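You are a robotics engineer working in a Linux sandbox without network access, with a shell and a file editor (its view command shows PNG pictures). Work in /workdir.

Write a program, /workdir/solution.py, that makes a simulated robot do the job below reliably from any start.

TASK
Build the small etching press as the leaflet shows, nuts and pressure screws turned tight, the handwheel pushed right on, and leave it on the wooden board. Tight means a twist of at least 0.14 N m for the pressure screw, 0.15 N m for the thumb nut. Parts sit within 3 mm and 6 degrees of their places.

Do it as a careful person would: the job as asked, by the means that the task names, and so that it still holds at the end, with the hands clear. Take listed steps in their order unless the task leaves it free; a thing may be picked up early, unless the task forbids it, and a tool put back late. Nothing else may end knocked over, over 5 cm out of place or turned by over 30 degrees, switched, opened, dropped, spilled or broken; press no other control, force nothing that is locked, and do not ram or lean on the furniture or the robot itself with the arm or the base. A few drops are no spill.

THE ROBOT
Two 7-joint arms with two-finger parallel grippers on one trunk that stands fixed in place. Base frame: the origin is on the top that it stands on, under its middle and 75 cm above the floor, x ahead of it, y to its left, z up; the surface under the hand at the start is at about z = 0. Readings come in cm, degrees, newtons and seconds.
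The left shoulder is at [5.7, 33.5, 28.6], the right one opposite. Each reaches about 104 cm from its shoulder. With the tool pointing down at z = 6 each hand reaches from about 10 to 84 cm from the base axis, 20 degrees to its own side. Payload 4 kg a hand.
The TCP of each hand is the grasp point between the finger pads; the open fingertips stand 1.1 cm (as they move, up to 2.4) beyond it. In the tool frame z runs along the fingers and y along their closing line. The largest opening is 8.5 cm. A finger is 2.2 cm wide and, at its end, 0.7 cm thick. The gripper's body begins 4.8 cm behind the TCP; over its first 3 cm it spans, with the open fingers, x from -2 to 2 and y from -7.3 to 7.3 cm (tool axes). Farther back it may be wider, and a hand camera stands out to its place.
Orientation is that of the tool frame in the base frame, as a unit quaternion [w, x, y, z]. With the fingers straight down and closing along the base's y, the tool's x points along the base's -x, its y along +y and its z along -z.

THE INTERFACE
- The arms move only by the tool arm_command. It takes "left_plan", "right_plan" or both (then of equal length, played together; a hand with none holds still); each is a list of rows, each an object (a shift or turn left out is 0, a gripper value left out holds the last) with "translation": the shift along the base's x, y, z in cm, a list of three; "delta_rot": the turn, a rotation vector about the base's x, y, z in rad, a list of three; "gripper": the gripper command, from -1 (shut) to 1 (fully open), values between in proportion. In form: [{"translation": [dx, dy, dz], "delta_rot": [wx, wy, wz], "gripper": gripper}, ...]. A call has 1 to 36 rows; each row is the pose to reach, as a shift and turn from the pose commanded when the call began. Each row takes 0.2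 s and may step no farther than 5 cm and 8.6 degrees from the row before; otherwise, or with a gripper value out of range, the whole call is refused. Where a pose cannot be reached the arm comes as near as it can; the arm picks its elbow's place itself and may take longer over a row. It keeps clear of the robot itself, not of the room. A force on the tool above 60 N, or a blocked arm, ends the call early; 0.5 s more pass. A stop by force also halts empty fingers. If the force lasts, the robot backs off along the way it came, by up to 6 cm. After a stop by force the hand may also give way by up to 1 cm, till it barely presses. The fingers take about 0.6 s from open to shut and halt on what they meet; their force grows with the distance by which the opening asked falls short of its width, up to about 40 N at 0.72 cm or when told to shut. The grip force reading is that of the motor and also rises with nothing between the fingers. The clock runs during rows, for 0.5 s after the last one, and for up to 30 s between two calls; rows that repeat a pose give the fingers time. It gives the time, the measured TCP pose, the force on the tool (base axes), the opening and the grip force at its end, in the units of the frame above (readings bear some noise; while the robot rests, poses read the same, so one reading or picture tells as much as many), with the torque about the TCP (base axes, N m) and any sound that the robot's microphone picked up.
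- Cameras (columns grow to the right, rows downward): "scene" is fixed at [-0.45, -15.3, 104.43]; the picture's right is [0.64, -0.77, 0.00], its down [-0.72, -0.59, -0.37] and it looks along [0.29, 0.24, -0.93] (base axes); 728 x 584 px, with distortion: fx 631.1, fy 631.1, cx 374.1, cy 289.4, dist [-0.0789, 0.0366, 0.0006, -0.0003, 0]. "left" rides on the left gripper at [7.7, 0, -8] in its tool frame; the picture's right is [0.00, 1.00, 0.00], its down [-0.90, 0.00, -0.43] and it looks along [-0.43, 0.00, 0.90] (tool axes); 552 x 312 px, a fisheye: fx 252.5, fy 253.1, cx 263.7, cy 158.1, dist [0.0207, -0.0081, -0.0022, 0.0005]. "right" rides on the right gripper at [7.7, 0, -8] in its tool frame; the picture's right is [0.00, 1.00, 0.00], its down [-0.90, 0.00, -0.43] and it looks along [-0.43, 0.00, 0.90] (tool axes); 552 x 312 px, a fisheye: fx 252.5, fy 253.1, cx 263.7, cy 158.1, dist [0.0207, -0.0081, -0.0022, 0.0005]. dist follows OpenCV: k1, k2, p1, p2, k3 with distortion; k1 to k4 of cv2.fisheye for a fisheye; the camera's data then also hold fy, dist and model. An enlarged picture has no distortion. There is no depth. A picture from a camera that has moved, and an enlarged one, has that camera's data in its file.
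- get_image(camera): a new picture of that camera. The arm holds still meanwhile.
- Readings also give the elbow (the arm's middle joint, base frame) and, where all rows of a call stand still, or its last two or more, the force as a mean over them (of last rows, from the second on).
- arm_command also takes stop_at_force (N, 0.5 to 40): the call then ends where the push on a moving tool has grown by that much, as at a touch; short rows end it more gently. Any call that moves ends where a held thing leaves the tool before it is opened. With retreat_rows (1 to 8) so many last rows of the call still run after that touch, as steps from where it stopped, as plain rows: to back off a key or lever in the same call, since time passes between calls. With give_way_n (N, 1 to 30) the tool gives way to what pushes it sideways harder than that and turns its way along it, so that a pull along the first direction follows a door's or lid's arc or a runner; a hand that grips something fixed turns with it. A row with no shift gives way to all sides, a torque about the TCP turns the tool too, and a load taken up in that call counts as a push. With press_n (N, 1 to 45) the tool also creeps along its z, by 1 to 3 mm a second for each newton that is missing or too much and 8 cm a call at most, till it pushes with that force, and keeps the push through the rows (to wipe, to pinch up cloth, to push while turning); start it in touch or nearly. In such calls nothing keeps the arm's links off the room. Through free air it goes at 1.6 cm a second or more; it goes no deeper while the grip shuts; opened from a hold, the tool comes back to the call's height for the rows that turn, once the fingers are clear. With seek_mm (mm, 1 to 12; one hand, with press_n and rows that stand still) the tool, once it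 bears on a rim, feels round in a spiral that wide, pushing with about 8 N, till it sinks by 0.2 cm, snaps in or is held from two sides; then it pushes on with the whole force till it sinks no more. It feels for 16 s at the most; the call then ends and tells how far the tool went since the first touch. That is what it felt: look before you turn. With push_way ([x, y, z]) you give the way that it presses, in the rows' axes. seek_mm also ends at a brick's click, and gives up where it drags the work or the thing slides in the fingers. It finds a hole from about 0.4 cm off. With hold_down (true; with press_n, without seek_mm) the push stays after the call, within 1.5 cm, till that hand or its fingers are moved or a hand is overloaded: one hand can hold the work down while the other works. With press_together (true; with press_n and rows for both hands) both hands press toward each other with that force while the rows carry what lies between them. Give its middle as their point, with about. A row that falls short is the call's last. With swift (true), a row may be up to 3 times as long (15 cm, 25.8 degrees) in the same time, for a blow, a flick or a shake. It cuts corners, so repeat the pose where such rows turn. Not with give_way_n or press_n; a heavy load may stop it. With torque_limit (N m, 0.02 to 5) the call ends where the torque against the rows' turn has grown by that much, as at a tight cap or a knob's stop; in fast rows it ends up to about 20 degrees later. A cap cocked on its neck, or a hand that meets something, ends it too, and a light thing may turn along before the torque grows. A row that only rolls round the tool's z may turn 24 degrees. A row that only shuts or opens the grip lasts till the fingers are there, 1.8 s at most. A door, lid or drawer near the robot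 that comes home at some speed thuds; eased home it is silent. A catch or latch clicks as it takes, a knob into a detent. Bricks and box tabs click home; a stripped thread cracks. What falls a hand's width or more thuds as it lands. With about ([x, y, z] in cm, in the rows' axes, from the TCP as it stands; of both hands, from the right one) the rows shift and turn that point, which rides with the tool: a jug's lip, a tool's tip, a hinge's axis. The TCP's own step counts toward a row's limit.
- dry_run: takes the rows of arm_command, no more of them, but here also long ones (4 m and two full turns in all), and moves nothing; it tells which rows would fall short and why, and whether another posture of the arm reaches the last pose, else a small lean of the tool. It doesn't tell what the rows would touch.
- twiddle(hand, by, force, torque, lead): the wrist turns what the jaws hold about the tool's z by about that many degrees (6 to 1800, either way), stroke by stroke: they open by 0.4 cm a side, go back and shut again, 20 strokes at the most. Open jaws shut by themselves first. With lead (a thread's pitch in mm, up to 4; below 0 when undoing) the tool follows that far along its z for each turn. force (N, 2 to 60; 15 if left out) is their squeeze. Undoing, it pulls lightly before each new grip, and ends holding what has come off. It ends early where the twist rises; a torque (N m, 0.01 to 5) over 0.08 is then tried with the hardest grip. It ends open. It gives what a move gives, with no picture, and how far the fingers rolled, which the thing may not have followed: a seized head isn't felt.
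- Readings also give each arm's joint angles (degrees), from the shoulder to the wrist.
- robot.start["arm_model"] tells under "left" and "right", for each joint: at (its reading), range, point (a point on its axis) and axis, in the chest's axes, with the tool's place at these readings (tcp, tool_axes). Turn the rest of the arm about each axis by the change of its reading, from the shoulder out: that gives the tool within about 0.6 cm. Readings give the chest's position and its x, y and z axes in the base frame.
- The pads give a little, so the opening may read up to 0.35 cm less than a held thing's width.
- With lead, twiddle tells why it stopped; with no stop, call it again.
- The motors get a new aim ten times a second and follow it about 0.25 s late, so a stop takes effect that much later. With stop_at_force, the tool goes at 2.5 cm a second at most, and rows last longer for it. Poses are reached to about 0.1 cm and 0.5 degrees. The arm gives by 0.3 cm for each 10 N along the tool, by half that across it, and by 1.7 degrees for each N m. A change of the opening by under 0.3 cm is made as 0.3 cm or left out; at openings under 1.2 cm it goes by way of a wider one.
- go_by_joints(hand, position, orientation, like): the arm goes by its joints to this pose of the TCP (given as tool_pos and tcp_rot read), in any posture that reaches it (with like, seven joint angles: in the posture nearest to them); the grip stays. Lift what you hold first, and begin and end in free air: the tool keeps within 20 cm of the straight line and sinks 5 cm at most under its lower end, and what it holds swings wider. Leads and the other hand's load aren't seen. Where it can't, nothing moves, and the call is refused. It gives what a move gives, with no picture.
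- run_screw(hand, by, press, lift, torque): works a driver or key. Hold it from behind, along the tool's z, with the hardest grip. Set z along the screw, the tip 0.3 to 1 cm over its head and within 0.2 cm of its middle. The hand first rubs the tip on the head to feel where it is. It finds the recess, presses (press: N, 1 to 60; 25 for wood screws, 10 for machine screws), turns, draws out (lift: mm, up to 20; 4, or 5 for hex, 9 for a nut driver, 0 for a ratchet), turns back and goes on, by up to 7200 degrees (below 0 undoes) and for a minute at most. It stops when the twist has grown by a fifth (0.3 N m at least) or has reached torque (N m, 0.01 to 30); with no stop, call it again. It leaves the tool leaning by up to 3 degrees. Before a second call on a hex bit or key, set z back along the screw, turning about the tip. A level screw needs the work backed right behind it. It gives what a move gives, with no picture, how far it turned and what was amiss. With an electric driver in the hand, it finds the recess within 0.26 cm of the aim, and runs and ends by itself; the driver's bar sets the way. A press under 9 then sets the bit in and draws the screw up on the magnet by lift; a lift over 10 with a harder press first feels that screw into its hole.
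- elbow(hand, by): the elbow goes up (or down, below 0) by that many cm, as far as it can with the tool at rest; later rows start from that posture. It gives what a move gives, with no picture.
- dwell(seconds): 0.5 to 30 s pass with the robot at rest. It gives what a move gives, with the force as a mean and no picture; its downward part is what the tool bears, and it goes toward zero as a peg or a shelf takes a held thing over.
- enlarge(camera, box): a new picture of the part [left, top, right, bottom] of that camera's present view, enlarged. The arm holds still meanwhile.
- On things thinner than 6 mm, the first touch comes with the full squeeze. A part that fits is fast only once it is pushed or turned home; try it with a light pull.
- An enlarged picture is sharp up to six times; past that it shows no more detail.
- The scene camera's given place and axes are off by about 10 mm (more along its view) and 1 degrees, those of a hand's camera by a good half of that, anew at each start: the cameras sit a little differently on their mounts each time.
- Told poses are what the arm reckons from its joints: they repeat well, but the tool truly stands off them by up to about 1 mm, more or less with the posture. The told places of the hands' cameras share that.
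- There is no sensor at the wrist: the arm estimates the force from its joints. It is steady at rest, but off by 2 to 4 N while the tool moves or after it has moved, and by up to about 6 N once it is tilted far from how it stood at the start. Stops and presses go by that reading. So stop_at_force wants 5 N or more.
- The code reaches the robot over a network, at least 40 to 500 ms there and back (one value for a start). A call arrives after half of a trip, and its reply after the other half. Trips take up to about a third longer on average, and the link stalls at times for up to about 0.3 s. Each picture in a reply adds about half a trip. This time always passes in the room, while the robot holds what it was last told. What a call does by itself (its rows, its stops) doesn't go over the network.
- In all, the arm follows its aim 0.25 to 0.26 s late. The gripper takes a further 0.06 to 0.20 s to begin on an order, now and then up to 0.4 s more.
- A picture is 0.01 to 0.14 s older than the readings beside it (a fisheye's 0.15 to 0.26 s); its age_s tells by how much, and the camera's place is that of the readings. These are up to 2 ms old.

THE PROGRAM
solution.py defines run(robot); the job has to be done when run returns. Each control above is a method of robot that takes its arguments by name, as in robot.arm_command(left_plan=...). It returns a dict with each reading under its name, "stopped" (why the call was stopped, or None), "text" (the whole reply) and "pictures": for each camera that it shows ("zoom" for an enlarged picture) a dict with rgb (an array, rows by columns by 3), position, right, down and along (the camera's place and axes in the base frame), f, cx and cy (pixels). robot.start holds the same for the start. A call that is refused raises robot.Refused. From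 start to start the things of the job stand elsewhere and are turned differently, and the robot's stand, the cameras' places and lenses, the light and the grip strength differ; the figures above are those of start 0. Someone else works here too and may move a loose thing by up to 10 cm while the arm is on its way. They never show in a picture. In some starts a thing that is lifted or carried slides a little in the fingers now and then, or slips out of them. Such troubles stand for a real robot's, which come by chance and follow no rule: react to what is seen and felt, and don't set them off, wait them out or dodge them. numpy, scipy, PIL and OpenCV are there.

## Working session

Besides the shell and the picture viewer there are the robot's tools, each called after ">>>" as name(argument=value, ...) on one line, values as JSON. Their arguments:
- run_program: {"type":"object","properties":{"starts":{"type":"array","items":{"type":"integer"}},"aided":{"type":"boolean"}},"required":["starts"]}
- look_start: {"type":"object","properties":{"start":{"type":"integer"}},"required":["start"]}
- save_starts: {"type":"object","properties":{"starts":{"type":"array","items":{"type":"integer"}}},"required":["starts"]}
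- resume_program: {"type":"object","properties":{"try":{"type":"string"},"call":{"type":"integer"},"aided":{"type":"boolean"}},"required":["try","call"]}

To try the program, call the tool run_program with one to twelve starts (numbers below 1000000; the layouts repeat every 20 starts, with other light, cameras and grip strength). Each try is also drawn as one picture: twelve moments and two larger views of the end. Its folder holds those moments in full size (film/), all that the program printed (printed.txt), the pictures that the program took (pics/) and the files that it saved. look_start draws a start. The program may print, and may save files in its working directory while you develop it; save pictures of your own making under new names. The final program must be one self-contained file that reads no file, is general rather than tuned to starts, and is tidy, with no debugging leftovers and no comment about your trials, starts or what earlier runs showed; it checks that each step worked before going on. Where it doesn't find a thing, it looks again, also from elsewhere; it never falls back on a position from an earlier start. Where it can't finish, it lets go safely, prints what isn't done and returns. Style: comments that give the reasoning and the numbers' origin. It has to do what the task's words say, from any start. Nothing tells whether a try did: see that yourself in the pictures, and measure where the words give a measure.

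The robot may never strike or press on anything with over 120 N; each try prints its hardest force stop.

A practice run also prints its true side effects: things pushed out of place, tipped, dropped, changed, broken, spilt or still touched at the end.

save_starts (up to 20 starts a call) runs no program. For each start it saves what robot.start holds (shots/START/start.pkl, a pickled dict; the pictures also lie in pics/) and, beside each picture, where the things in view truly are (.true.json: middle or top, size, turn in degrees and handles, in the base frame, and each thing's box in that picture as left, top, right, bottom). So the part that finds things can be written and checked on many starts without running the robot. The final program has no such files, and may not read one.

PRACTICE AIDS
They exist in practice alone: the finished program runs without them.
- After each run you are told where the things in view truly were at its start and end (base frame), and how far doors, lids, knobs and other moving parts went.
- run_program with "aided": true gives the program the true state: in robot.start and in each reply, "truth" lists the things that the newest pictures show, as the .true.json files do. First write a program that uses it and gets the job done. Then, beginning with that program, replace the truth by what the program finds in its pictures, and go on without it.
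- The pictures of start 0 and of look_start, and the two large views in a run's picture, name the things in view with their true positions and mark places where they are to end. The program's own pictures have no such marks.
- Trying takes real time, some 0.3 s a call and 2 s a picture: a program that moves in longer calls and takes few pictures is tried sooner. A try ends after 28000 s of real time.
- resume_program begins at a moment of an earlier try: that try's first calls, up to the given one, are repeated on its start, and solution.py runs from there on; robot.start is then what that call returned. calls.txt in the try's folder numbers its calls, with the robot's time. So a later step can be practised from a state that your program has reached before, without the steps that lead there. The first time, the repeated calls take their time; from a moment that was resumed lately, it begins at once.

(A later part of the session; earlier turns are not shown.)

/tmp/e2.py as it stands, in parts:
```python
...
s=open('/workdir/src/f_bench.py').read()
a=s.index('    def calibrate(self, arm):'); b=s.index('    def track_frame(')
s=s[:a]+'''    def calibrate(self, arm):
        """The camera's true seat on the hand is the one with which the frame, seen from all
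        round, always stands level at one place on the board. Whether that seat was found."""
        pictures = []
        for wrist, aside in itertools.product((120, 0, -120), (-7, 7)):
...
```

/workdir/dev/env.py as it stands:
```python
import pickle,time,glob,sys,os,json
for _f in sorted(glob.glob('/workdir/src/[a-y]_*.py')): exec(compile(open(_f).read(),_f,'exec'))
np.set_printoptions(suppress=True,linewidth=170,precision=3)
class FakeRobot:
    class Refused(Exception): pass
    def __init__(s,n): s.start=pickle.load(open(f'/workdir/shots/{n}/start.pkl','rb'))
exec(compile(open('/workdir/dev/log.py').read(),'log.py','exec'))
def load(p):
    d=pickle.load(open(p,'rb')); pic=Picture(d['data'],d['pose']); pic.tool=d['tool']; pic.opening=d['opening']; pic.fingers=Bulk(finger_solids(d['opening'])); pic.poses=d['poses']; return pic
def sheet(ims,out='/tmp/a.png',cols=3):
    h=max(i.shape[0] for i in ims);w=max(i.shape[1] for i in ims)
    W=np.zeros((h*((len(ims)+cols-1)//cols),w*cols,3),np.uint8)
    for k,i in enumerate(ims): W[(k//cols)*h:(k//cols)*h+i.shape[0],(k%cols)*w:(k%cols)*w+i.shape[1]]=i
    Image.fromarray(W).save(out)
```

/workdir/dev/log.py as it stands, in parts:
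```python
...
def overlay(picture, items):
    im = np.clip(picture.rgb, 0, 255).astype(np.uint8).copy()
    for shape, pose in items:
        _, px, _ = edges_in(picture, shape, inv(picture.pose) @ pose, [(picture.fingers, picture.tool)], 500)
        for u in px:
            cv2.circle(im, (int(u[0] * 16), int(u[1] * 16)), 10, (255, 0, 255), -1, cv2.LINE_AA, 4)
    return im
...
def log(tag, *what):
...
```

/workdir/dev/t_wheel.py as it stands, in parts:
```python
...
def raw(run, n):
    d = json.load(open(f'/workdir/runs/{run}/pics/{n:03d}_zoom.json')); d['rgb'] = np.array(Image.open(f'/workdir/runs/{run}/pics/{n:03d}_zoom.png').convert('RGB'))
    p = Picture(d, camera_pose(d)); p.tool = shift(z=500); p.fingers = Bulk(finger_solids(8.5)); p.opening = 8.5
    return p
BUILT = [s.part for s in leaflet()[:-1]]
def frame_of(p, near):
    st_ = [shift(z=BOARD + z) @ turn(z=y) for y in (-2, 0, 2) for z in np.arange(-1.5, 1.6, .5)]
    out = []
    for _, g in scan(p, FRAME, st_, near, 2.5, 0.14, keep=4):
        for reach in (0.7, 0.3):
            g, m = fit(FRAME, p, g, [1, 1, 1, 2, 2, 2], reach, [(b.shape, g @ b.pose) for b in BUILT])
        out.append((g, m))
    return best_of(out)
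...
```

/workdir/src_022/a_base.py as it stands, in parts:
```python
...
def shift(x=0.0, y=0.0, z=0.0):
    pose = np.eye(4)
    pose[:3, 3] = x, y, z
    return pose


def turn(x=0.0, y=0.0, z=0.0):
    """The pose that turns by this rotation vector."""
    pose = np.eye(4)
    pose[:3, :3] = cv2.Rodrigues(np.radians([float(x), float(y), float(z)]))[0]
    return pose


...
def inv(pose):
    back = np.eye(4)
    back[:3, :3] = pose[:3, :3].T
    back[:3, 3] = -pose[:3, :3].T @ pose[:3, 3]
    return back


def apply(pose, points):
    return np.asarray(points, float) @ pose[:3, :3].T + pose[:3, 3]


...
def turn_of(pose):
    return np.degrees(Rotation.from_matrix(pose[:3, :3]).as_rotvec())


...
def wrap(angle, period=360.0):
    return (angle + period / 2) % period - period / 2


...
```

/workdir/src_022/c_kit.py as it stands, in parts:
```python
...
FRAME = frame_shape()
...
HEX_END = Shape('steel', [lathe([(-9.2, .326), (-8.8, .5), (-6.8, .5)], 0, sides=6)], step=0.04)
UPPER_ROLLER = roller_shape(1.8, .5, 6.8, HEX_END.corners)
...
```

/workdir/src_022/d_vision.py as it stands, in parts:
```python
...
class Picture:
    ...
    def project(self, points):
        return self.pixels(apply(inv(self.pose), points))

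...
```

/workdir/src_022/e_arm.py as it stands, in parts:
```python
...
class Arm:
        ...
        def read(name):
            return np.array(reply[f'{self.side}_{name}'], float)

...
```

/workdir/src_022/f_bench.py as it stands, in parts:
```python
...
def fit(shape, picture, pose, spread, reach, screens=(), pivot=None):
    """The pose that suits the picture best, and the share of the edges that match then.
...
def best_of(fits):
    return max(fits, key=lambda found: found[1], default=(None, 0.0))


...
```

```bash
cd /workdir && for d in runs/020_start*; do echo == $d; awk '/ hex /{f=1} f' $d/log.txt | grep -vE "frame|^   <.*(reached|no sound)" | cut -c1-200 | head -30; done | head -260
```

```text
== runs/020_start50
[679|2310s] hex [31.896 16.155  7.305] [-7.69  0.01 -0.45] 0.888 [0.059 0.043 6.402] [-7.71 -0.01 -0.01] -> v098_hex
[679|2310s] plan handwheel 3.938 right [ 23.487 -15.781   5.595] [ -0.09  -0.05 179.97] 1.200
[681|2317s] joints left [20.257 62.469 32.   ] [  -0.     -0.   -115.77] [ 42.8 -23.8  82.7 102.5  24.   81.6 -28.9] [-64.   3.   0. 101.   0.  76.   0.] 0.188
[683|2326s] joints right [ 23.487 -15.781  21.   ] [ -0.09  -0.05 179.97] [-26.    1.3 -69.4 126.2   1.2  53.3 -44.4] [ 44.  -1.   0. 128.   0.  53. -44.] 0.167
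[686|2331s] take [ 23.789 -15.853   4.92 ] [ 0.1  -0.17 -0.21] -> v099_take
[690|2337s] shut right [ 23.37 -15.9    5.67] [ -0.    -0.36 179.66] F [-1.9 -0.5  5.3] M [0.12, -0.36, 0.15] w 8.000 42.100
[696|2347s] held [20.536 16.208 12.35 ] [-7.63  0.6  -0.16] 0.936 slid [0.006 0.004 0.013] [ 0.17 -0.59 -0.11] -> v100_held
[702|2354s] off [ 0.044  0.034 -0.04 ] [-0.075 -0.211  0.338]
[707|2369s] backed [-0.098 -0.048  0.039] left [40.45 16.15  9.1 ] [ 30.86  -0.18 176.75] F [ 3.8  0.1 -0.5] M [-0.05, 0.4, -0.09] w 0.000 32.200
[708|2372s] in 1.73 right [22.05 16.42  7.97] [  -0.18  -12.79 -179.55] F [-14.6  -0.8   4.3] M [0.04, -0.31, 0.09] w 8.000 41.900
   <709 arm_command> the right tool went since the first touch: [0.21, 0.04, 0.0]
[710|2391s] sought 1.41 right [22.38 16.51  8.  ] [  0.36  13.12 179.18] F [-16.4  -3.    1.7] M [-0.13, -0.18, -0.03] w 8.000 41.700
[710|2391s] after left [40.45 16.15  9.1 ] [ 30.86  -0.18 176.75] F [ 3.8  0.1 -0.5] M [-0.05, 0.4, -0.09] w 0.000 32.200
[723|2413s] measure [22.911 16.419  7.289] [-7.64  1.1  -0.15] 0.957 [-9.167  0.056  6.409] [-0.    1.08  0.08] -> v101_measure
[733|2439s] backed [-0.147  0.055  0.066] left [40.59 16.32  9.12] [ 30.88  -0.18 176.87] F [1.5 0.1 0.6] M [0.03, 0.16, -0.24] w 0.000 31.800
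[734|2444s] pushed [ 0.032  0.046 -0.013] right [22.71 16.41  8.07] [  -1.08   -0.36 -179.88] F [-16.    0.9   1.7] M [-0.22, -0.16, 0.01] w 6.390 0.000
[735|2446s] after left [40.59 16.32  9.12] [ 30.88  -0.18 176.87] F [1.5 0.1 0.6] M [0.03, 0.16, -0.24] w 0.000 31.800
[746|2464s] measure [24.282 16.385  7.342] [-7.63  0.35  0.09] 0.965 [-7.869 -0.074  6.442] [-0.01  0.35  0.39] -> v102_measure
[751|2468s] measure [32.113 16.234  4.852] [ 0.46  0.27 -0.58] 0.892 [ 0.031 -0.046  3.952] [ 0.33  0.25 -0.24] -> v103_measure
STATE 18 after call 751
[754|2477s] joints right [ 20.223 -62.501  32.   ] [  0.     0.   115.77] [ 45.7 -31.4  76.9 102.7  30.3  85.9 -37.7] [-64.   3.   0. 101.   0.  76.   0.] 0.200
== runs/020_start51
[665|2271s] hex [31.739  6.01   7.314] [ 7.46 -0.01 -0.18] 0.889 [-0.073 -0.052  6.423] [ 7.49 -0.01  0.03] -> v094_hex
[665|2271s] plan handwheel 2.883 left [ 23.263 -25.934   5.598] [ -0.02  -0.   179.92] 1.200
[667|2279s] joints right [ 19.763 -62.491  32.   ] [  0.     0.   115.77] [ 53.8 -46.1  65.7 102.6  41.3  98.  -53.9] [-65.   3.   0. 101.   0.  76.   1.] 0.220
[669|2291s] joints left [ 23.263 -25.934  21.   ] [ -0.02  -0.   179.92] [ -87.9  -55.1 -121.6   52.5  -44.3   90.4  -49.5] [ 74.  46.   0.  54.   0.  80. -73.] 0.092
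REFUSED go_by_joints it found no way there; nothing moved
   <671 elbow> left hand out of reach, approached as far as the arm can: row 1
[674|2296s] take [ 23.78  -25.891   4.902] [ 0.07 -0.01 -0.04] -> v095_take
[678|2303s] shut left [ 23.42 -25.91   5.62] [ -0.    -0.36 180.  ] F [-1.4  1.7  1. ] M [-0.1, -0.38, -0.2] w 8.010 43.800
[681|2309s] joints left [20.112  6.013 21.   ] [ -0.01 -11.69 179.41] [ -84.1  -14.8 -138.1  112.8   -6.3   62.3  -50.5] [ 65.  11.   0. 114.   4.  62. -67.] 0.233
REFUSED go_by_joints it found no way there; nothing moved
   <683 elbow> left hand out of reach, approached as far as the arm can: row 1
[686|2314s] held [20.441  6.147 12.291] [ 7.29 -0.43 -0.14] 0.945 slid [-0.022  0.001 -0.003] [-0.04  0.21  0.01] -> v096_held
[692|2320s] off [-0.032 -0.045 -0.039] [ 0.191 -0.211  0.01 ]
[697|2336s] backed [-0.097  0.029  0.03 ] right [40.36  6.1   9.08] [ 31.1    0.18 177.06] F [4.2 0.  0.4] M [0.29, 0.15, 0.07] w 0.000 34.200
[698|2339s] in 1.78 left [21.95  6.11  7.96] [  1.44 -12.22 179.35] F [-19.8   0.5   0.3] M [-0.39, -0.14, -0.18] w 8.010 43.700
   <699 arm_command> the left tool went since the first touch: [0.16, 0.02, 0.05]
[700|2358s] sought 1.51 left [22.22  6.17  8.  ] [  1.97 -11.48 179.05] F [-22.9  -4.8  -2.9] M [-0.4, -0.19, -0.39] w 8.010 43.600
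[700|2358s] after right [40.36  6.1   9.08] [ 31.1    0.18 177.06] F [4.2 0.  0.4] M [0.29, 0.15, 0.07] w 0.000 34.200
[709|2379s] joints left [24.097  9.116 21.   ] [ 0.  0. 90.] [-103.6   -7.7 -148.3  119.1   -5.3   54.5   47.9] [ 53.   6.   0. 120.   0.  54.  37.] 0.220
[713|2388s] measure [22.698  6.341  7.26 ] [ 7.36  1.08 -0.36] 0.884 [-9.336  0.096  6.363] [-0.15  1.1   0.32] -> v097_measure
[722|2415s] backed [-0.07  -0.032  0.076] right [40.62  6.02  9.15] [ 30.88  -0.18 176.87] F [ 2.5 -1.5  1. ] M [0.31, -0.08, -0.1] w 0.000 33.400
[723|2421s] pushed [ 0.067  0.004 -0.03 ] left [22.7   6.25  8.07] [  1.61  -0.18 178.85] F [-24.   -3.5   0.8] M [-0.07, -0.04, -0.23] w 6.400 0.200
[724|2422s] after right [40.62  6.02  9.15] [ 30.88  -0.18 176.87] F [ 2.5 -1.5  1. ] M [0.31, -0.08, -0.1] w 0.000 33.400
[734|2441s] measure [24.354  6.31   7.302] [ 7.51  0.53 -0.77] 0.983 [-7.765  0.04   6.405] [ 0.    0.58 -0.11] -> v098_measure
[739|2446s] measure [32.108  6.267  4.913] [ 0.19  0.13 -0.83] 0.949 [0.042 0.082 4.015] [ 0.17  0.14 -0.2 ] -> v099_measure
STATE 18 after call 739
== runs/020_start52
[724|2317s] hex [31.859  1.068  7.318] [-11.08  -0.03  -0.28] 0.970 [-0.001  0.011  6.385] [-11.11   0.02  -0.03] -> v104_hex
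[724|2317s] plan handwheel 3.269 left [ 23.4   -31.011   5.598] [ -0.     0.01 179.86] 1.200
[726|2324s] joints right [ 19.6  -62.35  32.  ] [  0.     0.   115.77] [ 52.3 -45.1  65.7 103.4  40.6  96.7 -52.8] [-65.   3.   0. 102.   0.  76.   1.] 0.254
[728|2335s] joints left [ 23.4   -31.011  21.   ] [ -0.     0.01 179.86] [ -94.5  -61.4 -124.4   33.   -46.9   97.5  -58.5] [ 75.  56.   0.  34.   0.  90. -75.] 0.120
REFUSED go_by_joints it found no way there; nothing moved
   <730 elbow> left hand out of reach, approached as far as the arm can: row 1
[733|2340s] take [ 23.779 -30.947   4.924] [ 0.06 -0.15 -0.02] -> v105_take
[737|2346s] shut left [ 23.35 -30.94   5.69] [   0.54   -0.54 -180.  ] F [-3.4  0.1  1.3] M [0.11, -0.36, -0.03] w 8.010 41.000
[740|2352s] joints left [20.16   1.241 21.   ] [ -0.07  17.35 178.91] [ -79.7   -9.5 -131.3  120.2  -19.    46.1  -39.9] [ 61.   6.   0. 121.  -8.  43. -56.] 0.136
REFUSED go_by_joints it found no way there; nothing moved
   <742 elbow> left hand out of reach, approached as far as the arm can: row 1
[745|2356s] held [20.625  1.127 12.287] [-10.93  -0.08  -0.23] 0.939 slid [0.053 0.027 0.042] [-0.38 -0.13 -0.13] -> v106_held
[751|2362s] off [ 0.091 -0.002  0.013] [-0.224 -0.026 -0.022]
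[756|2376s] backed [0.038 0.002 0.026] right [40.49  1.06  9.14] [ 30.39  -0.18 177.3 ] F [ 2.1 -1.5 -1.4] M [0.09, 0.06, 0.0] w 0.000 30.800
[757|2379s] in 1.56 left [22.09  1.27  8.03] [  0.9   16.68 178.65] F [-14.9   0.9   0.9] M [0.06, -0.26, 0.11] w 8.010 40.400
[757|2379s] after right [40.49  1.06  9.14] [ 30.39  -0.18 177.3 ] F [ 2.1 -1.5 -1.4] M [0.09, 0.06, 0.0] w 0.000 30.800
[766|2399s] joints left [24.095 -1.915 21.   ] [ -0.  -0. -90.] [ -75.2  -30.3 -113.7  103.3  -30.2   66.6 -118.7] [  62.   18.    0.  105.    0.   58. -152.] 0.202
REFUSED go_by_joints it found no way there; nothing moved
   <768 elbow> left hand out of reach, approached as far as the arm can: row 1
[772|2403s] measure [22.619  1.068  7.296] [-10.99   0.94  -0.34] 0.890 [-9.256 -0.007  6.396] [ 0.09  0.95 -0.47] -> v107_measure
[774|2413s] joints left [20.319  1.073 21.   ] [ 0.03 -0.05  0.04] [ -91.9  -14.2 -148.1  111.6   -9.    56.3  127.9] [ 66.  12.   0. 112.   0.  56. 114.] 0.150
REFUSED go_by_joints it found no way there; nothing moved
   <776 elbow> left hand out of reach, approached as far as the arm can: row 1
[784|2435s] backed [ 0.038 -0.036  0.007] right [40.57  1.05  9.1 ] [ 30.2    0.18 177.22] F [ 2.1 -1.   0. ] M [0.09, -0.15, -0.1] w 0.000 30.100
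[785|2440s] pushed [ 0.086  0.005 -0.013] left [22.56  1.08  8.09] [ 0.23  0.34 -0.57] F [-24.2  -0.2   5.7] M [-0.1, -0.56, 0.04] w 6.400 0.800
[786|2442s] after right [40.57  1.05  9.1 ] [ 30.2    0.18 177.22] F [ 2.1 -1.   0. ] M [0.09, -0.15, -0.1] w 0.000 30.100
[793|2456s] joints left [26.296 -1.045 21.   ] [  0.   0. -45.] [-111.6  -18.6 -163.4  103.8   -5.9   58.4  175.3] [ 59.  18.   0. 104.   0.  58. 166.] 0.121
REFUSED go_by_joints it found no way there; nothing moved
   <795 elbow> left hand out of reach, approached as far as the arm can: row 1
[799|2459s] measure [24.181  1.147  7.329] [-11.09   0.26   0.02] 0.905 [-7.688  0.042  6.427] [-0.01  0.3   0.05] -> v108_measure
== runs/020_start53
[692|2367s] hex [31.837  1.078  7.329] [-13.3    0.04  -0.42] 0.881 [ 0.01 -0.    6.42] [-13.32   0.02  -0.04] -> v097_hex
[692|2367s] plan handwheel 3.609 left [ 23.349 -30.867   5.594] [ -0.03   0.   179.71] 1.200
[694|2374s] joints right [ 19.753 -62.471  32.   ] [  0.     0.   115.77] [ 52.5 -44.8  66.6 103.   40.5  96.3 -52.6] [-65.   3.   0. 101.   0.  76.   1.] 0.207
[696|2385s] joints left [ 23.349 -30.867  21.   ] [ -0.03   0.   179.71] [ -93.5  -62.7 -117.6   33.   -52.5   99.4  -56.9] [ 75.  56.   0.  35.   0.  89. -74.] 0.212
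REFUSED go_by_joints it found no way there; nothing moved
   <698 elbow> left hand out of reach, approached as far as the arm can: row 1
[701|2390s] take [ 23.775 -30.956   4.889] [ 0.06  0.05 -0.12] -> v098_take
[705|2397s] shut left [ 23.37 -30.95   5.6 ] [  0.18   0.   180.  ] F [-0.9 -1.2  1.7] M [0.18, -0.33, 0.18] w 8.000 30.900
[708|2403s] joints left [20.128  1.318 21.   ] [  0.02  20.79 178.41] [ -84.4   -7.6 -135.6  122.1  -20.    43.8  -38.1] [ 60.   5.   0. 123. -10.  41. -52.] 0.176
REFUSED go_by_joints it found no way there; nothing moved
   <710 elbow> left hand out of reach, approached as far as the arm can: row 1
[713|2406s] held [20.558  1.246 12.323] [-13.02  -0.37  -0.47] 0.911 slid [ 0.046  0.014 -0.009] [0.08 0.14 0.03] -> v099_held
[719|2412s] off [ 0.055 -0.112  0.078] [-0.304  0.28  -0.138]
[724|2426s] backed [-0.117 -0.044 -0.006] right [40.37  0.95  9.07] [ 30.84   0.18 176.64] F [2.3 0.9 0.5] M [-0.19, -0.13, 0.04] w 0.000 20.700
[725|2429s] in 1.74 left [21.95  1.32  7.91] [  1.26  21.   178.19] F [-12.5  -2.5   3.3] M [0.08, 0.19, -0.12] w 8.000 30.700
   <726 arm_command> the left tool went since the first touch: [0.24, 0.05, 0.04]
[727|2448s] sought 1.27 left [22.43  1.37  7.92] [  1.43  20.63 178.12] F [-14.7  -2.3  -2.1] M [-0.21, 0.0, -0.1] w 8.000 30.800
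[727|2448s] after right [40.37  0.95  9.07] [ 30.84   0.18 176.64] F [2.3 0.9 0.5] M [-0.19, -0.13, 0.04] w 0.000 20.700
[736|2468s] joints left [24.128 -1.901 21.   ] [ -0.  -0. -90.] [ -73.4  -31.9 -109.8  103.4  -32.4   67.9 -116.2] [  62.   18.    0.  105.   -0.   58. -152.] 0.186
REFUSED go_by_joints it found no way there; nothing moved
   <738 elbow> left hand out of reach, approached as far as the arm can: row 1
[742|2472s] measure [22.956  1.2    7.265] [-13.27   0.69  -0.85] 0.928 [-9.002  0.051  6.375] [ 0.02  0.59 -0.44] -> v100_measure
[744|2482s] joints left [20.655  1.168 21.   ] [ 0.03 -0.01 -0.48] [ -94.3  -14.2 -150.   111.4   -8.7   56.5  129.1] [ 65.  12.   0. 112.   0.  56. 115.] 0.190
REFUSED go_by_joints it found no way there; nothing moved
   <746 elbow> left hand out of reach, approached as far as the arm can: row 1
[754|2504s] backed [-0.075  0.07   0.078] right [40.54  1.07  9.15] [ 31.23  -0.36 176.8 ] F [3.1 1.4 0.2] M [-0.26, -0.05, 0.07] w 0.000 21.300
[755|2509s] pushed [0.093 0.008 0.057] left [22.65  1.16  8.15] [ 0.11  0.69 -1.26] F [-18.1  -0.7   3.7] M [-0.22, 0.19, 0.09] w 6.390 0.500
[756|2510s] after right [40.54  1.07  9.15] [ 31.23  -0.36 176.8 ] F [3.1 1.4 0.2] M [-0.26, -0.05, 0.07] w 0.000 21.300
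[763|2531s] joints left [24.257 -1.862 21.   ] [ -0.  -0. -90.] [ -69.5  -42.8  -93.9  103.1  -43.9   77.6 -104.4] [  62.   18.    0.  105.   -0.   58. -152.] 0.151
REFUSED go_by_joints it found no way there; nothing moved
== runs/020_start54
[690|2288s] hex [31.763 -3.956  7.313] [48.84 -0.17 -0.27] 0.974 [-0.033  0.003  6.409] [48.85  0.   -0.03] -> v100_hex
[690|2288s] plan handwheel 3.929 left [ 24.149 -35.784   5.588] [-10.01   0.03  -0.15] 1.200
[692|2294s] joints right [ 19.55 -62.27  32.  ] [  0.     0.   115.77] [ 52.1 -43.9  67.1 103.1  39.8  96.  -51.8] [-65.   2.   0. 102.  -0.  76.   1.] 0.189
[697|2314s] take [ 23.805 -35.942   4.872] [ 0.06 -0.12 -0.12] -> v101_take
[701|2320s] shut left [ 24.18 -35.82   5.62] [-10.1    0.11   0.34] F [ 0.2  0.  -0.2] M [-0.16, -0.05, 0.08] w 7.890 25.000
[707|2333s] held [20.562 -3.85  12.378] [-12.01  -0.32  -0.51] 0.957 slid [ 0.038  0.004 -0.045] [-0.75  0.02  0.25] -> v102_held
[711|2337s] off [-0.037  0.004 -0.003] [0.067 0.162 0.375]
[716|2352s] backed [-0.093 -0.034  0.112] right [40.41 -4.01  9.21] [ 31.27  -0.72 177.03] F [ 4.4 -0.2  1.7] M [0.12, -0.04, -0.1] w 0.000 15.600
[717|2356s] in 1.48 left [22.23 -3.84  7.95] [ -0.     0.54 179.66] F [-12.4  -0.8  -1.9] M [-0.26, -0.13, -0.02] w 7.890 25.100
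[717|2356s] after right [40.41 -4.01  9.21] [ 31.27  -0.72 177.03] F [ 4.4 -0.2  1.7] M [0.12, -0.04, -0.1] w 0.000 15.600
[729|2377s] measure [22.738 -3.903  7.3  ] [-11.21   0.31  -0.52] 0.903 [-9.182  0.068  6.392] [-0.04  0.34 -0.15] -> v103_measure
[738|2402s] backed [-0.096 -0.026  0.037] right [40.48 -4.12  9.15] [ 31.21   0.   176.69] F [ 2.3 -0.8  1.1] M [-0.17, -0.14, 0.05] w 0.000 14.900
[739|2407s] pushed [ 0.101 -0.041 -0.001] left [22.62 -4.01  8.11] [  0.72  -0.54 179.42] F [-18.4   0.9   2.3] M [-0.21, -0.11, 0.0] w 6.450 0.500
[740|2408s] after right [40.48 -4.12  9.15] [ 31.21   0.   176.69] F [ 2.3 -0.8  1.1] M [-0.17, -0.14, 0.05] w 0.000 14.900
[750|2425s] measure [24.265 -3.905  7.311] [-11.21   0.22  -0.33] 0.995 [-7.718  0.037  6.387] [-0.02  0.3  -0.04] -> v104_measure
[755|2430s] measure [31.943 -3.974  4.852] [ 0.1  -0.25 -0.5 ] 0.948 [-0.038  0.005  3.927] [ 0.14 -0.13 -0.23] -> v105_measure
STATE 18 after call 755
== runs/020_start55
[632|2257s] hex [31.822  6.124  7.314] [-13.84   0.12  -0.73] 0.792 [-0.051 -0.004  6.408] [-13.92   0.02  -0.03] -> v094_hex
[632|2257s] plan handwheel 3.641 left [ 23.449 -25.879   5.584] [ -0.02 -15.68 178.99] 1.200
[634|2265s] joints right [ 19.873 -62.511  32.   ] [  0.     0.   115.77] [ 53.9 -45.8  65.9 102.7  41.3  97.6 -54.1] [-65.   3.   0. 101.   0.  76.   1.] 0.121
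[636|2276s] joints left [ 23.449 -25.879  21.   ] [ -0.02 -15.68 178.99] [ -93.8  -61.9 -122.    34.1  -43.4  105.3  -56.2] [ 75.  57.   0.  34.   3.  99. -74.] 0.193
REFUSED go_by_joints it found no way there; nothing moved
   <638 elbow> left hand out of reach, approached as far as the arm can: row 1
[641|2280s] take [ 23.778 -25.943   4.932] [ 0.   -0.07 -0.16] -> v095_take
[646|2288s] shut left [ 23.3  -26.03   5.58] [ -0.18 -15.81 178.96] F [-0.5 -0.2 -0.6] M [-0.09, -0.08, 0.04] w 7.880 27.500
[649|2294s] joints left [20.175  6.317 21.   ] [  0.06   6.01 179.2 ] [ -81.6   -7.3 -132.8  120.8   -9.9   52.   -45. ] [ 60.   4.   0. 122.  -3.  50. -57.] 0.248
REFUSED go_by_joints it found no way there; nothing moved
   <651 elbow> left hand out of reach, approached as far as the arm can: row 1
[654|2298s] held [20.666  6.38  12.417] [-13.88  -0.    -0.4 ] 0.951 slid [ 0.073  0.003 -0.105] [ 0.25 -0.19 -0.18] -> v096_held
[660|2304s] off [ 0.001  0.049 -0.091] [-0.003  0.046  0.021]
[665|2318s] backed [-0.033  0.031 -0.019] right [40.51  5.98  9.06] [ 31.23  -0.18 176.8 ] F [ 3.2 -0.6 -0.3] M [0.2, -0.14, -0.06] w 0.000 18.500
[666|2322s] in 1.68 left [22.03  6.18  7.9 ] [  0.54   6.1  179.21] F [-15.9  -2.3   1.2] M [-0.25, 0.08, -0.06] w 7.880 27.900
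   <667 arm_command> the left tool went since the first touch: [0.04, -0.13, -0.04] | stopped in row 3 (left hand): it sank and bears again, or is held from two sides; the commanded pose is now the me
[668|2330s] sought 1.63 left [22.08  6.09  7.87] [  0.54   6.11 179.44] F [-13.4  -0.1   2.8] M [-0.09, 0.25, -0.04] w 7.880 27.800
[668|2330s] after right [40.51  5.98  9.06] [ 31.23  -0.18 176.8 ] F [ 3.2 -0.6 -0.3] M [0.2, -0.14, -0.06] w 0.000 18.500
[677|2350s] joints left [24.184  9.072 21.   ] [ 0.  0. 90.] [ -95.9   -8.5 -140.   118.8   -6.5   54.8   49.6] [ 53.   6.   0. 120.   0.  54.  37.] 0.187
[681|2359s] measure [22.619  6.11   7.263] [-13.88   0.61  -0.13] 0.816 [-9.368 -0.001  6.371] [-0.01  0.56  0.28] -> v097_measure
[690|2384s] backed [-0.036 -0.028  0.038] right [40.61  5.93  9.1 ] [ 31.41  -0.54 176.77] F [ 3.7 -0.7  0.1] M [0.25, -0.24, -0.06] w 0.000 18.000
[691|2390s] pushed [0.053 0.109 0.024] left [22.64  6.22  8.12] [  0.72  -0.54 178.97] F [-23.6  -1.6   3.2] M [-0.45, -0.11, -0.03] w 6.400 0.500
[692|2391s] after right [40.61  5.93  9.1 ] [ 31.41  -0.54 176.77] F [ 3.7 -0.7  0.1] M [0.25, -0.24, -0.06] w 0.000 18.000
[702|2409s] measure [24.304  6.122  7.317] [-13.89   0.18  -0.7 ] 0.949 [-7.731  0.043  6.424] [-0.01  0.07 -0.2 ] -> v098_measure
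[707|2414s] measure [31.972  5.99   4.858] [ 0.47 -0.27 -0.59] 0.911 [-0.051 -0.049  3.969] [ 0.41 -0.29 -0.11] -> v099_measure
STATE 18 after call 707
== runs/020_start56
[636|2314s] hex [31.814  6.115  7.277] [-12.53   0.05  -0.24] 0.973 [0.003 0.019 6.398] [-12.51   0.01  -0.02] -> v093_hex
[636|2314s] plan handwheel 3.303 left [ 23.357 -25.996   5.583] [  0.07 -15.68 179.06] 1.200
[638|2322s] joints right [ 19.953 -62.541  32.   ] [  0.     0.   115.77] [ 53.5 -45.   66.8 102.4  40.7  97.1 -53.5] [-65.   3.   0. 101.  -0.  76.   1.] 0.234
[640|2334s] joints left [ 23.357 -25.996  21.   ] [  0.07 -15.68 179.06] [ -94.8  -62.6 -122.8   31.7  -43.6  106.8  -57.5] [ 75.  57.   0.  33.   3.  99. -74.] 0.248
REFUSED go_by_joints it found no way there; nothing moved
   <642 elbow> left hand out of reach, approached as far as the arm can: row 1
[645|2340s] take [ 23.799 -25.886   4.918] [ 0.   -0.06 -0.11] -> v094_take
[649|2348s] shut left [ 23.44 -25.99   5.68] [ -0.54 -15.65 179.2 ] F [ 0.5 -1.1  1.5] M [0.16, -0.01, 0.0] w 7.880 43.600
[652|2355s] joints left [20.111  6.171 21.   ] [  0.02   3.97 179.74] [ -78.9   -8.6 -130.4  119.9  -10.    53.   -45.8] [ 61.   5.   0. 121.  -2.  52. -60.] 0.133
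REFUSED go_by_joints it found no way there; nothing moved
   <654 elbow> left hand out of reach, approached as far as the arm can: row 1
[657|2359s] held [20.442  6.165 12.19 ] [-12.05   0.26  -0.19] 0.919 slid [-0.029 -0.009  0.049] [ 0.35 -0.24 -0.02] -> v095_held
[661|2365s] off [ 0.022 -0.012  0.012] [ 0.025 -0.135 -0.115]
[666|2382s] backed [-0.042 -0.042  0.001] right [40.46  6.06  9.03] [ 30.54  -0.18 176.93] F [ 3.7 -0.4  1.6] M [-0.15, -0.45, -0.25] w 0.000 34.100
[667|2385s] in 1.71 left [22.07  6.22  8.02] [  1.25   4.48 179.25] F [-16.3  -3.    3.9] M [0.28, -0.21, -0.19] w 7.880 43.100
   <668 arm_command> the left tool went since the first touch: [0.18, -0.03, 0.19]
[669|2404s] sought 1.33 left [22.45  6.21  8.2 ] [  1.62   2.69 179.51] F [-18.2  -1.3  -5.7] M [0.16, -0.04, -0.03] w 7.880 43.700
[669|2404s] after right [40.46  6.06  9.03] [ 30.54  -0.18 176.93] F [ 3.7 -0.4  1.6] M [-0.15, -0.45, -0.25] w 0.000 34.100
[678|2427s] joints left [24.143  9.128 21.   ] [ 0.  0. 90.] [ -96.7   -8.6 -140.5  118.7   -6.8   55.1   49.9] [ 53.   6.   0. 120.   0.  54.  37.] 0.116
[682|2436s] measure [22.943  6.126  7.296] [-12.5    0.98  -0.2 ] 0.975 [-9.085 -0.021  6.43 ] [ 0.02  0.93 -0.18] -> v096_measure
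[691|2465s] backed [-0.028  0.02  -0.036] right [40.66  6.13  9.  ] [ 31.19   0.   176.58] F [ 4.  -0.2  1.1] M [-0.14, -0.24, -0.24] w 0.000 33.800
[692|2470s] pushed [ 0.091  0.102 -0.069] left [22.72  6.25  8.  ] [  1.26  -0.36 179.42] F [-24.2  -3.6   0.3] M [0.08, -0.34, -0.05] w 6.400 0.600
[693|2472s] after right [40.66  6.13  9.  ] [ 31.19   0.   176.58] F [ 4.  -0.2  1.1] M [-0.14, -0.24, -0.24] w 0.000 33.800
[703|2492s] measure [24.362  6.11   7.288] [-12.53   0.48   0.32] 0.916 [-7.688  0.005  6.411] [0.01 0.5  0.35] -> v097_measure
[708|2498s] measure [32.077  6.028  4.833] [ 0.16 -0.12 -0.08] 0.889 [ 0.016 -0.07   3.956] [ 0.2  -0.12 -0.01] -> v098_measure
STATE 18 after call 708
[710|2506s] joints left [19.757 62.479 32.   ] [  -0.     -0.   -115.77] [ 50.6 -41.5  69.3 102.7  38.   93.6 -48.6] [-65.   3.   0. 101.   0.  76.   1.] 0.253
== runs/020_start57
[642|2246s] hex [31.818  6.065  7.251] [-14.52   0.06  -0.36] 0.767 [0.003 0.016 6.367] [-14.51   0.02  -0.04] -> v090_hex
[642|2246s] plan handwheel 3.833 left [ 23.299 -26.004   5.584] [ -0.02 -15.7  179.11] 1.200
[644|2254s] joints right [ 19.953 -62.541  32.   ] [  0.     0.   115.77] [ 53.7 -45.4  66.3 102.5  41.   97.3 -53.7] [-65.   3.   0. 101.  -0.  76.   1.] 0.112
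[646|2266s] joints left [ 23.299 -26.004  21.   ] [ -0.02 -15.7  179.11] [ -95.3  -61.9 -127.1   31.6  -39.7  105.9  -58.6] [ 75.  57.   0.  33.   3.  99. -74.] 0.202
REFUSED go_by_joints it found no way there; nothing moved
   <648 elbow> left hand out of reach, approached as far as the arm can: row 1
[651|2271s] take [ 23.763 -25.985   4.934] [-0.01 -0.08 -0.27] -> v091_take
[655|2278s] shut left [ 23.33 -26.1    5.62] [ -0.   -15.8  178.84] F [-0.2 -1.1 -1. ] M [0.06, 0.01, -0.14] w 7.880 42.100
[658|2284s] joints left [20.116  6.169 21.   ] [  0.02   7.09 179.54] [ -77.8   -6.9 -129.   121.6  -10.7   50.7  -44.7] [ 60.   4.   0. 123.  -3.  50. -57.] 0.214
REFUSED go_by_joints it found no way there; nothing moved
   <660 elbow> left hand out of reach, approached as far as the arm can: row 1
[663|2288s] held [20.52   6.165 11.637] [-14.51  -0.11  -0.39] 0.938 slid [ 0.021 -0.003  0.688] [-0.16  0.14  0.04] -> v092_held
[669|2303s] off [-0.012  0.011  0.048] [-0.209 -0.14  -0.093]
[674|2319s] backed [-0.117 -0.042  0.04 ] right [40.4   5.9   9.12] [ 30.73   0.18 177.01] F [1.9 0.3 2.2] M [-0.18, -0.11, 0.04] w 0.000 31.700
[675|2322s] in 1.79 left [21.98  6.2   8.65] [  1.8   7.  179.4] F [-15.6  -1.3   2.5] M [-0.11, 0.35, -0.11] w 7.880 42.000
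   <676 arm_command> the left tool went since the first touch: [0.07, -0.03, -0.03] | stopped in row 3 (left hand): it sank and bears again, or is held from two sides; the commanded pose is now the me
[677|2335s] sought 1.69 left [22.09  6.2   8.66] [  2.33   5.74 179.32] F [-14.5  -2.2   3.2] M [0.25, 0.43, -0.25] w 7.880 42.400
[677|2335s] after right [40.4   5.9   9.12] [ 30.73   0.18 177.01] F [1.9 0.3 2.2] M [-0.18, -0.11, 0.04] w 0.000 31.700
[686|2356s] joints left [24.159  9.021 21.   ] [ 0.  0. 90.] [ -93.4   -9.1 -136.9  118.5   -7.6   55.1   50.5] [ 53.   6.   0. 120.   0.  54.  37.] 0.089
[690|2364s] measure [22.574  6.083  7.283] [-14.51   1.85  -0.13] 0.986 [-9.447  0.016  6.384] [ 0.03  1.85 -0.08] -> v093_measure
[699|2391s] backed [-0.129 -0.048  0.024] right [40.55  5.93  9.11] [ 31.1   -0.36 177.06] F [2.2 0.9 0.1] M [-0.21, -0.19, 0.12] w 0.000 31.400
   <700 arm_command> stopped in row 24 (left hand): the force on the tool changed by as much as was asked; the commanded pose now lies on the row's line, as far along as the tool got
[700|2397s] pushed [-0.68   0.023 -0.043] left [21.94  6.09  8.06] [  0.9   0.  179.2] F [ 1.2 -1.  -1.3] M [0.13, 0.43, -0.1] w 6.400 0.000
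[701|2398s] after right [40.55  5.93  9.11] [ 31.1   -0.36 177.06] F [2.2 0.9 0.1] M [-0.21, -0.19, 0.12] w 0.000 31.400
[711|2417s] measure [23.771  6.166  7.281] [-14.47   1.12  -0.78] 0.988 [-8.506  0.036  6.378] [ 0.03  1.01 -0.46] -> v094_measure
[720|2444s] backed [-0.095  0.013  0.128] right [40.84  6.01  9.21] [ 30.63  -0.18 176.44] F [ 3.9 -0.3  1.1] M [0.01, 0.1, -0.07] w 0.000 31.200
[721|2449s] pushed [ 0.073  0.083 -0.007] left [22.95  6.22  8.1 ] [  1.07  -0.54 178.74] F [-22.3  -3.3   3. ] M [0.09, 0.65, 0.11] w 6.400 0.300
[722|2450s] after right [40.84  6.01  9.21] [ 30.63  -0.18 176.44] F [ 3.9 -0.3  1.1] M [0.01, 0.1, -0.07] w 0.000 31.200
[732|2469s] measure [24.544  6.028  7.189] [-14.51   0.15  -0.52] 0.863 [-7.733 -0.067  6.289] [ 0.01  0.09 -0.1 ] -> v095_measure
[737|2474s] measure [32.337  6.032  4.834] [ 0.2  -0.1  -0.57] 0.905 [ 0.047 -0.048  3.94 ] [ 0.21 -0.09 -0.17] -> v096_measure
== runs/020_start58
[632|2278s] hex [31.882  6.079  7.259] [-11.77   0.04  -0.48] 0.979 [0.009 0.004 6.375] [-11.79   0.01  -0.01] -> v093_hex
[632|2278s] plan handwheel 3.118 left [ 23.386 -26.102   5.586] [ -0.03 -15.62 179.09] 1.200
[634|2287s] joints right [ 19.86 -62.53  32.  ] [  0.     0.   115.77] [ 54.3 -46.2  65.9 102.5  41.4  98.2 -54.3] [-65.   3.   0. 101.  -0.  76.   1.] 0.241
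[636|2299s] joints left [ 23.386 -26.102  21.   ] [ -0.03 -15.62 179.09] [ -95.2  -61.9 -126.5   31.8  -40.   105.7  -58.5] [ 75.  57.  -0.  33.   3. 100. -74.] 0.236
REFUSED go_by_joints it found no way there; nothing moved
   <638 elbow> left hand out of reach, approached as far as the arm can: row 1
[641|2304s] take [ 23.711 -25.931   4.903] [ 0.03  0.03 -0.12] -> v094_take
[645|2311s] shut left [ 23.31 -26.04   5.61] [  0.36 -15.63 178.97] F [2.1 1.5 1.3] M [-0.4, 0.29, 0.1] w 7.870 38.900
[648|2318s] joints left [20.174  6.193 21.   ] [ -0.01   2.77 179.51] [ -75.8   -9.8 -126.9  119.3  -10.7   54.1  -44.8] [ 61.   6.   0. 121.  -1.  52. -60.] 0.241
REFUSED go_by_joints it found no way there; nothing moved
   <650 elbow> left hand out of reach, approached as far as the arm can: row 1
[653|2322s] held [20.658  6.166 12.252] [-11.78  -0.12   0.1 ] 0.927 slid [ 0.03   0.004 -0.001] [-0.06  0.23 -0.22] -> v095_held
[659|2329s] off [ 0.03   0.014 -0.072] [-0.109  0.234  0.145]
[664|2347s] backed [ 0.085 -0.082 -0.002] right [40.5   5.87  9.06] [ 30.2    0.18 177.22] F [ 3.4  4.2 -0.2] M [-0.59, -0.41, 0.0] w 0.000 29.200
[665|2350s] in 1.75 left [21.89  6.22  7.95] [  1.25   2.51 178.95] F [-15.2  -0.9   0.4] M [-0.15, 0.12, 0.01] w 7.870 39.000
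   <666 arm_command> the left tool went since the first touch: [0.16, -0.09, -0.03]
[667|2369s] sought 1.37 left [22.26  6.11  7.93] [  0.36   1.26 179.31] F [-18.6   0.8   3.9] M [-0.23, -0.07, -0.03] w 7.870 39.000
[667|2369s] after right [40.5   5.87  9.06] [ 30.2    0.18 177.22] F [ 3.4  4.2 -0.2] M [-0.59, -0.41, 0.0] w 0.000 29.200
[676|2391s] joints left [24.057  9.061 21.   ] [ 0.  0. 90.] [ -93.4   -9.  -137.1  118.7   -7.5   55.    50. ] [ 53.   6.   0. 120.   0.  54.  37.] 0.138
[680|2400s] measure [22.794  6.122  7.239] [-11.76   0.56  -0.15] 0.914 [-9.136  0.009  6.356] [0.01 0.55 0.26] -> v096_measure
[689|2428s] backed [ 0.062 -0.056  0.038] right [40.65  5.91  9.1 ] [ 30.35  -0.9  177.07] F [5.7 3.  0.3] M [-0.47, -0.13, 0.08] w 0.000 28.900
[690|2433s] pushed [ 0.09   0.056 -0.057] left [22.62  6.17  8.03] [  0.54  -0.54 178.74] F [-21.7  -1.4   0.4] M [-0.29, 0.02, -0.03] w 6.390 0.100
[691|2434s] after right [40.65  5.91  9.1 ] [ 30.35  -0.9  177.07] F [5.7 3.  0.3] M [-0.47, -0.13, 0.08] w 0.000 28.900
[701|2454s] measure [24.259  6.111  7.291] [-11.75   0.21  -0.68] 0.985 [-7.687  0.012  6.409] [ 0.03  0.14 -0.17] -> v097_measure
[706|2459s] measure [31.993  5.962  4.84 ] [ 0.38  0.06 -0.78] 0.893 [ 0.054 -0.076  3.944] [ 0.37  0.06 -0.3 ] -> v098_measure
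STATE 18 after call 706
== runs/020_start59
[605|2096s] hex [31.836  6.104  7.27 ] [-16.14   0.01  -0.2 ] 0.771 [0.002 0.01  6.37 ] [-16.11   0.01  -0.01] -> v087_hex
[605|2096s] plan handwheel 4.244 left [ 23.327 -26.026   5.587] [ -0.05 -15.64 179.14] 1.200
[607|2104s] joints right [ 19.953 -62.541  32.   ] [  0.     0.   115.77] [ 53.9 -45.4  66.5 102.5  41.   97.5 -54. ] [-65.   3.   0. 101.   0.  76.   1.] 0.225
[609|2115s] joints left [ 23.327 -26.026  21.   ] [ -0.05 -15.64 179.14] [ -94.6  -62.2 -123.9   32.3  -42.4  106.1  -57.4] [ 75.  57.   0.  33.   3.  99. -74.] 0.095
REFUSED go_by_joints it found no way there; nothing moved
   <611 elbow> left hand out of reach, approached as far as the arm can: row 1
[614|2120s] take [ 23.794 -25.859   4.895] [ 0.07 -0.09 -0.24] -> v088_take
[618|2126s] shut left [ 23.39 -25.99   5.53] [ -0.   -15.29 179.12] F [-0.4 -0.2  1.5] M [-0.11, -0.05, -0.02] w 7.880 37.200
[621|2133s] joints left [20.134  6.206 21.   ] [ -0.02   9.63 179.56] [ -80.1   -5.4 -131.   122.9  -10.7   49.1  -44.1] [ 59.   3.   0. 124.  -4.  48. -56.] 0.172
REFUSED go_by_joints it found no way there; nothing moved
   <623 elbow> left hand out of reach, approached as far as the arm can: row 1
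[626|2136s] held [20.574  6.2   12.451] [-15.77  -0.24   0.15] 0.922 slid [ 0.033 -0.02  -0.098] [ 0.08  0.11 -0.05] -> v089_held
[632|2142s] off [-0.015 -0.009 -0.002] [0.268 0.275 0.284]
[637|2157s] backed [-0.065 -0.033 -0.018] right [40.41  6.08  9.07] [ 31.1    0.18 177.06] F [ 1.7 -0.1  1. ] M [-0.07, -0.42, 0.12] w 0.000 27.800
[638|2161s] in 1.93 left [21.76  6.29  7.91] [  1.43   9.32 179.06] F [-19.5  -1.8   1.1] M [0.0, 0.21, -0.03] w 7.880 38.000
   <639 arm_command> the left tool went since the first touch: [0.22, 0.05, 0.07]
[640|2180s] sought 1.51 left [22.18  6.38  7.91] [  1.43   9.85 178.81] F [-19.2  -5.7  -0.9] M [0.05, 0.04, -0.15] w 7.880 37.500
```

```bash
cd /workdir && cat > dev/t_hex.py <<'E'
exec(open('/workdir/dev/t_wheel.py').read().split("if __name__")[0])
cases = []
for f in sorted(glob.glob('runs/01[46]_start*/v*hex.pkl') + glob.glob('runs/020_start*/v*hex.pkl')):
    p = load(f); run = f.split('/')[1]
    L = open(f'runs/{run}/log.txt').read().splitlines()
    k = next(i for i, l in enumerate(L) if '] hex ' in l)
    fl = next(l for l in L[k::-1] if '] frame ' in l)
    import re
    nums = [float(x) for x in re.findall(r'-?\d+\.\d*', fl.split('frame')[1])]
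    fr = shift(*nums[:3]) @ turn(*nums[3:6])
    cases.append((run, p, fr))
for run, near, hx in (('022_start62', (27, 1.1), 708), ('022_start72', (32, 1.1), 829), ('022_start81', (27, 1.1), 820)):
    fr, m = frame_of(raw(run, hx - 1), near); cases.append((run, raw(run, hx), fr))
if __name__ == '__main__':
    ims = []
    for run, p, fr in cases:
        ax = fr @ shift(z=6.4); th = [(FRAME, fr)] + [(b.shape, fr @ b.pose) for b in BUILT if b.shape is not UPPER_ROLLER]
        res = [fit(HEX_END, p, ax @ turn(x=a) , [.1, .1, .05, 10, .1, .1], r, th, ax @ shift(-8)) for a in range(-30, 30, 6) for r in (0.15, 0.06)]
        S = {}
        for g, m in res:
            q = inv(fr) @ g; key = round(wrap(turn_of(q)[0], 60) / 1.5)
            if m > 0.6 and m > S.get(key, (0,))[0]: S[key] = (round(m, 2), round(wrap(turn_of(q)[0], 60), 1), np.round(apply(q, (-8, 0, 0)) - (-8, 0, 6.4), 2))
        print(run, 'eye', np.round(apply(inv(fr), p.pose[:3, 3]), 0), sorted(S.values(), key=lambda s: -s[0])[:3])
        g = best_of(res)[0]; c = p.project(apply(g, (-8, 0, 0))).astype(int)
        ims.append(cv2.resize(overlay(p, [(HEX_END, g)]), (400, 400)))
    sheet(ims, '/tmp/a.png', 6)
E
python3 dev/t_hex.py
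```

```text
014_start22 eye [-8. -5. 24.] [(0.98, np.float64(6.5), array([-0.04, -0.05,  0.02])), (0.61, np.float64(25.3), array([-0.04, -0.05,  0.02]))]
014_start25 eye [-8.  5. 24.] [(0.95, np.float64(-7.6), array([-0.03,  0.04, -0.02]))]
014_start27 eye [-8.  4. 24.] [(0.99, np.float64(-7.5), array([ 0.05,  0.02, -0.02])), (0.61, np.float64(-22.0), array([0.05, 0.03, 0.  ]))]
016_start36 eye [-8. -5. 24.] [(0.96, np.float64(-7.9), array([-0.07,  0.03,  0.02])), (0.8, np.float64(-14.0), array([-0.07,  0.01, -0.03])), (0.79, np.float64(-16.8), array([-0.07,  0.  , -0.03]))]
016_start37 eye [-8. -4. 23.] [(0.79, np.float64(-14.0), array([-0.08,  0.02,  0.01])), (0.78, np.float64(-17.0), array([-0.08,  0.01,  0.01]))]
016_start49 eye [-8. -5. 24.] [(0.91, np.float64(-13.3), array([-0.07,  0.02,  0.01])), (0.77, np.float64(-16.4), array([-0.07,  0.  ,  0.01]))]
020_start50 eye [-8.  5. 25.] [(0.89, np.float64(-7.7), array([ 0.06,  0.04, -0.  ]))]
020_start51 eye [-8. -5. 25.] [(0.89, np.float64(7.5), array([-0.07, -0.06,  0.02]))]
020_start52 eye [-8. -6. 25.] [(0.97, np.float64(-11.2), array([-0.  ,  0.01, -0.01])), (0.82, np.float64(-14.1), array([-0.,  0., -0.])), (0.66, np.float64(-19.3), array([-0.  , -0.02,  0.01]))]
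020_start53 eye [-8. -5. 24.] [(0.9, np.float64(-13.3), array([0.01, 0.01, 0.02])), (0.77, np.float64(-16.5), array([ 0.01, -0.01,  0.02]))]
020_start54 eye [-8. -5. 24.] [(0.98, np.float64(-11.1), array([-0.03,  0.01,  0.01])), (0.94, np.float64(-14.0), array([-0.03, -0.01,  0.02])), (0.86, np.float64(-14.3), array([-0.03, -0.01,  0.02]))]
020_start55 eye [-8. -5. 24.] [(0.96, np.float64(-7.3), array([-0.05,  0.02,  0.06])), (0.79, np.float64(-14.0), array([-0.05,  0.  ,  0.01])), (0.78, np.float64(-16.7), array([-0.05, -0.01,  0.01]))]
020_start56 eye [-8. -5. 24.] [(0.97, np.float64(-12.5), array([0.  , 0.02, 0.  ])), (0.79, np.float64(-15.8), array([0.  , 0.01, 0.  ]))]
020_start57 eye [-8. -4. 24.] [(0.77, np.float64(-14.5), array([ 0.  ,  0.02, -0.03])), (0.75, np.float64(-17.1), array([ 0.  ,  0.01, -0.03]))]
020_start58 eye [-8. -5. 24.] [(0.98, np.float64(-11.9), array([ 0.01,  0.01, -0.02])), (0.8, np.float64(-15.2), array([ 0.01, -0.01, -0.02]))]
020_start59 eye [-8. -4. 24.] [(0.77, np.float64(-16.2), array([ 0.  ,  0.01, -0.03])), (0.77, np.float64(-18.3), array([ 0.  ,  0.  , -0.03]))]
020_start61 eye [-11.  -4.  25.] [(0.96, np.float64(-7.6), array([-0.03, -0.01,  0.03])), (0.8, np.float64(-18.7), array([-0.02, -0.05, -0.02])), (0.76, np.float64(-17.2), array([ 0.  , -0.03, -0.05]))]
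020_start69 eye [-8. -5. 24.] [(0.96, np.float64(-12.3), array([-0.02,  0.02,  0.01])), (0.77, np.float64(-15.5), array([-0.02,  0.01,  0.01]))]
022_start62 eye [-11.  -4.  25.] [(0.79, np.float64(-15.8), array([-0.05,  0.02, -0.02])), (0.78, np.float64(-15.7), array([-0.05,  0.02, -0.02])), (0.77, np.float64(-18.2), array([-0.05,  0.01, -0.01]))]
022_start72 eye [-8. -5. 23.] [(0.94, np.float64(-12.7), array([-0.01,  0.03, -0.  ])), (0.93, np.float64(-12.8), array([-0.01,  0.03, -0.  ])), (0.81, np.float64(-16.2), array([-0.  ,  0.02, -0.  ]))]
022_start81 eye [-12.  -4.  23.] [(0.99, np.float64(-7.7), array([-0.03,  0.03,  0.  ])), (0.8, np.float64(-16.1), array([-0.02,  0.01, -0.07])), (0.78, np.float64(-18.6), array([-0.02, -0.  , -0.06]))]
```

```bash
cd /workdir && cat > /tmp/h2.py <<'E'
exec(open('/workdir/dev/t_hex.py').read().split("if __name__ == '__main__':\n    ims = []\n    for run, p")[0])
ims=[]
for run,p,fr in cases:
    if run[-2:] not in ('56','72','55','27','57','22'): continue
    ax = fr @ shift(z=6.4); th = [(FRAME, fr)] + [(b.shape, fr @ b.pose) for b in BUILT if b.shape is not UPPER_ROLLER]
    g,m=best_of(fit(HEX_END, p, ax @ turn(x=a) , [.1, .1, .05, 10, .1, .1], r, th, ax @ shift(-8)) for a in range(-30, 30, 6) for r in (0.15, 0.06))
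    print(run, p.rgb.shape, p.focal)
    c=p.project(apply(g,(-8.3,0,0))).astype(int); h=int(1.4*p.focal/18)
    for im in (np.clip(p.rgb,0,255).astype(np.uint8), overlay(p,[(HEX_END,g)])):
        ims.append(cv2.resize(im[max(0,c[1]-h):c[1]+h,max(0,c[0]-h):c[0]+h],(400,400),interpolation=cv2.INTER_CUBIC))
sheet(ims,'/tmp/a.png',4)
E
python3 /tmp/h2.py
```

```text
014_start22 (552, 552, 3) 2028.3
014_start27 (552, 552, 3) 1954.9
020_start55 (552, 552, 3) 1983.7
020_start56 (552, 552, 3) 1990.9
020_start57 (552, 552, 3) 1954.9
022_start72 (552, 552, 3) 1848.0
```

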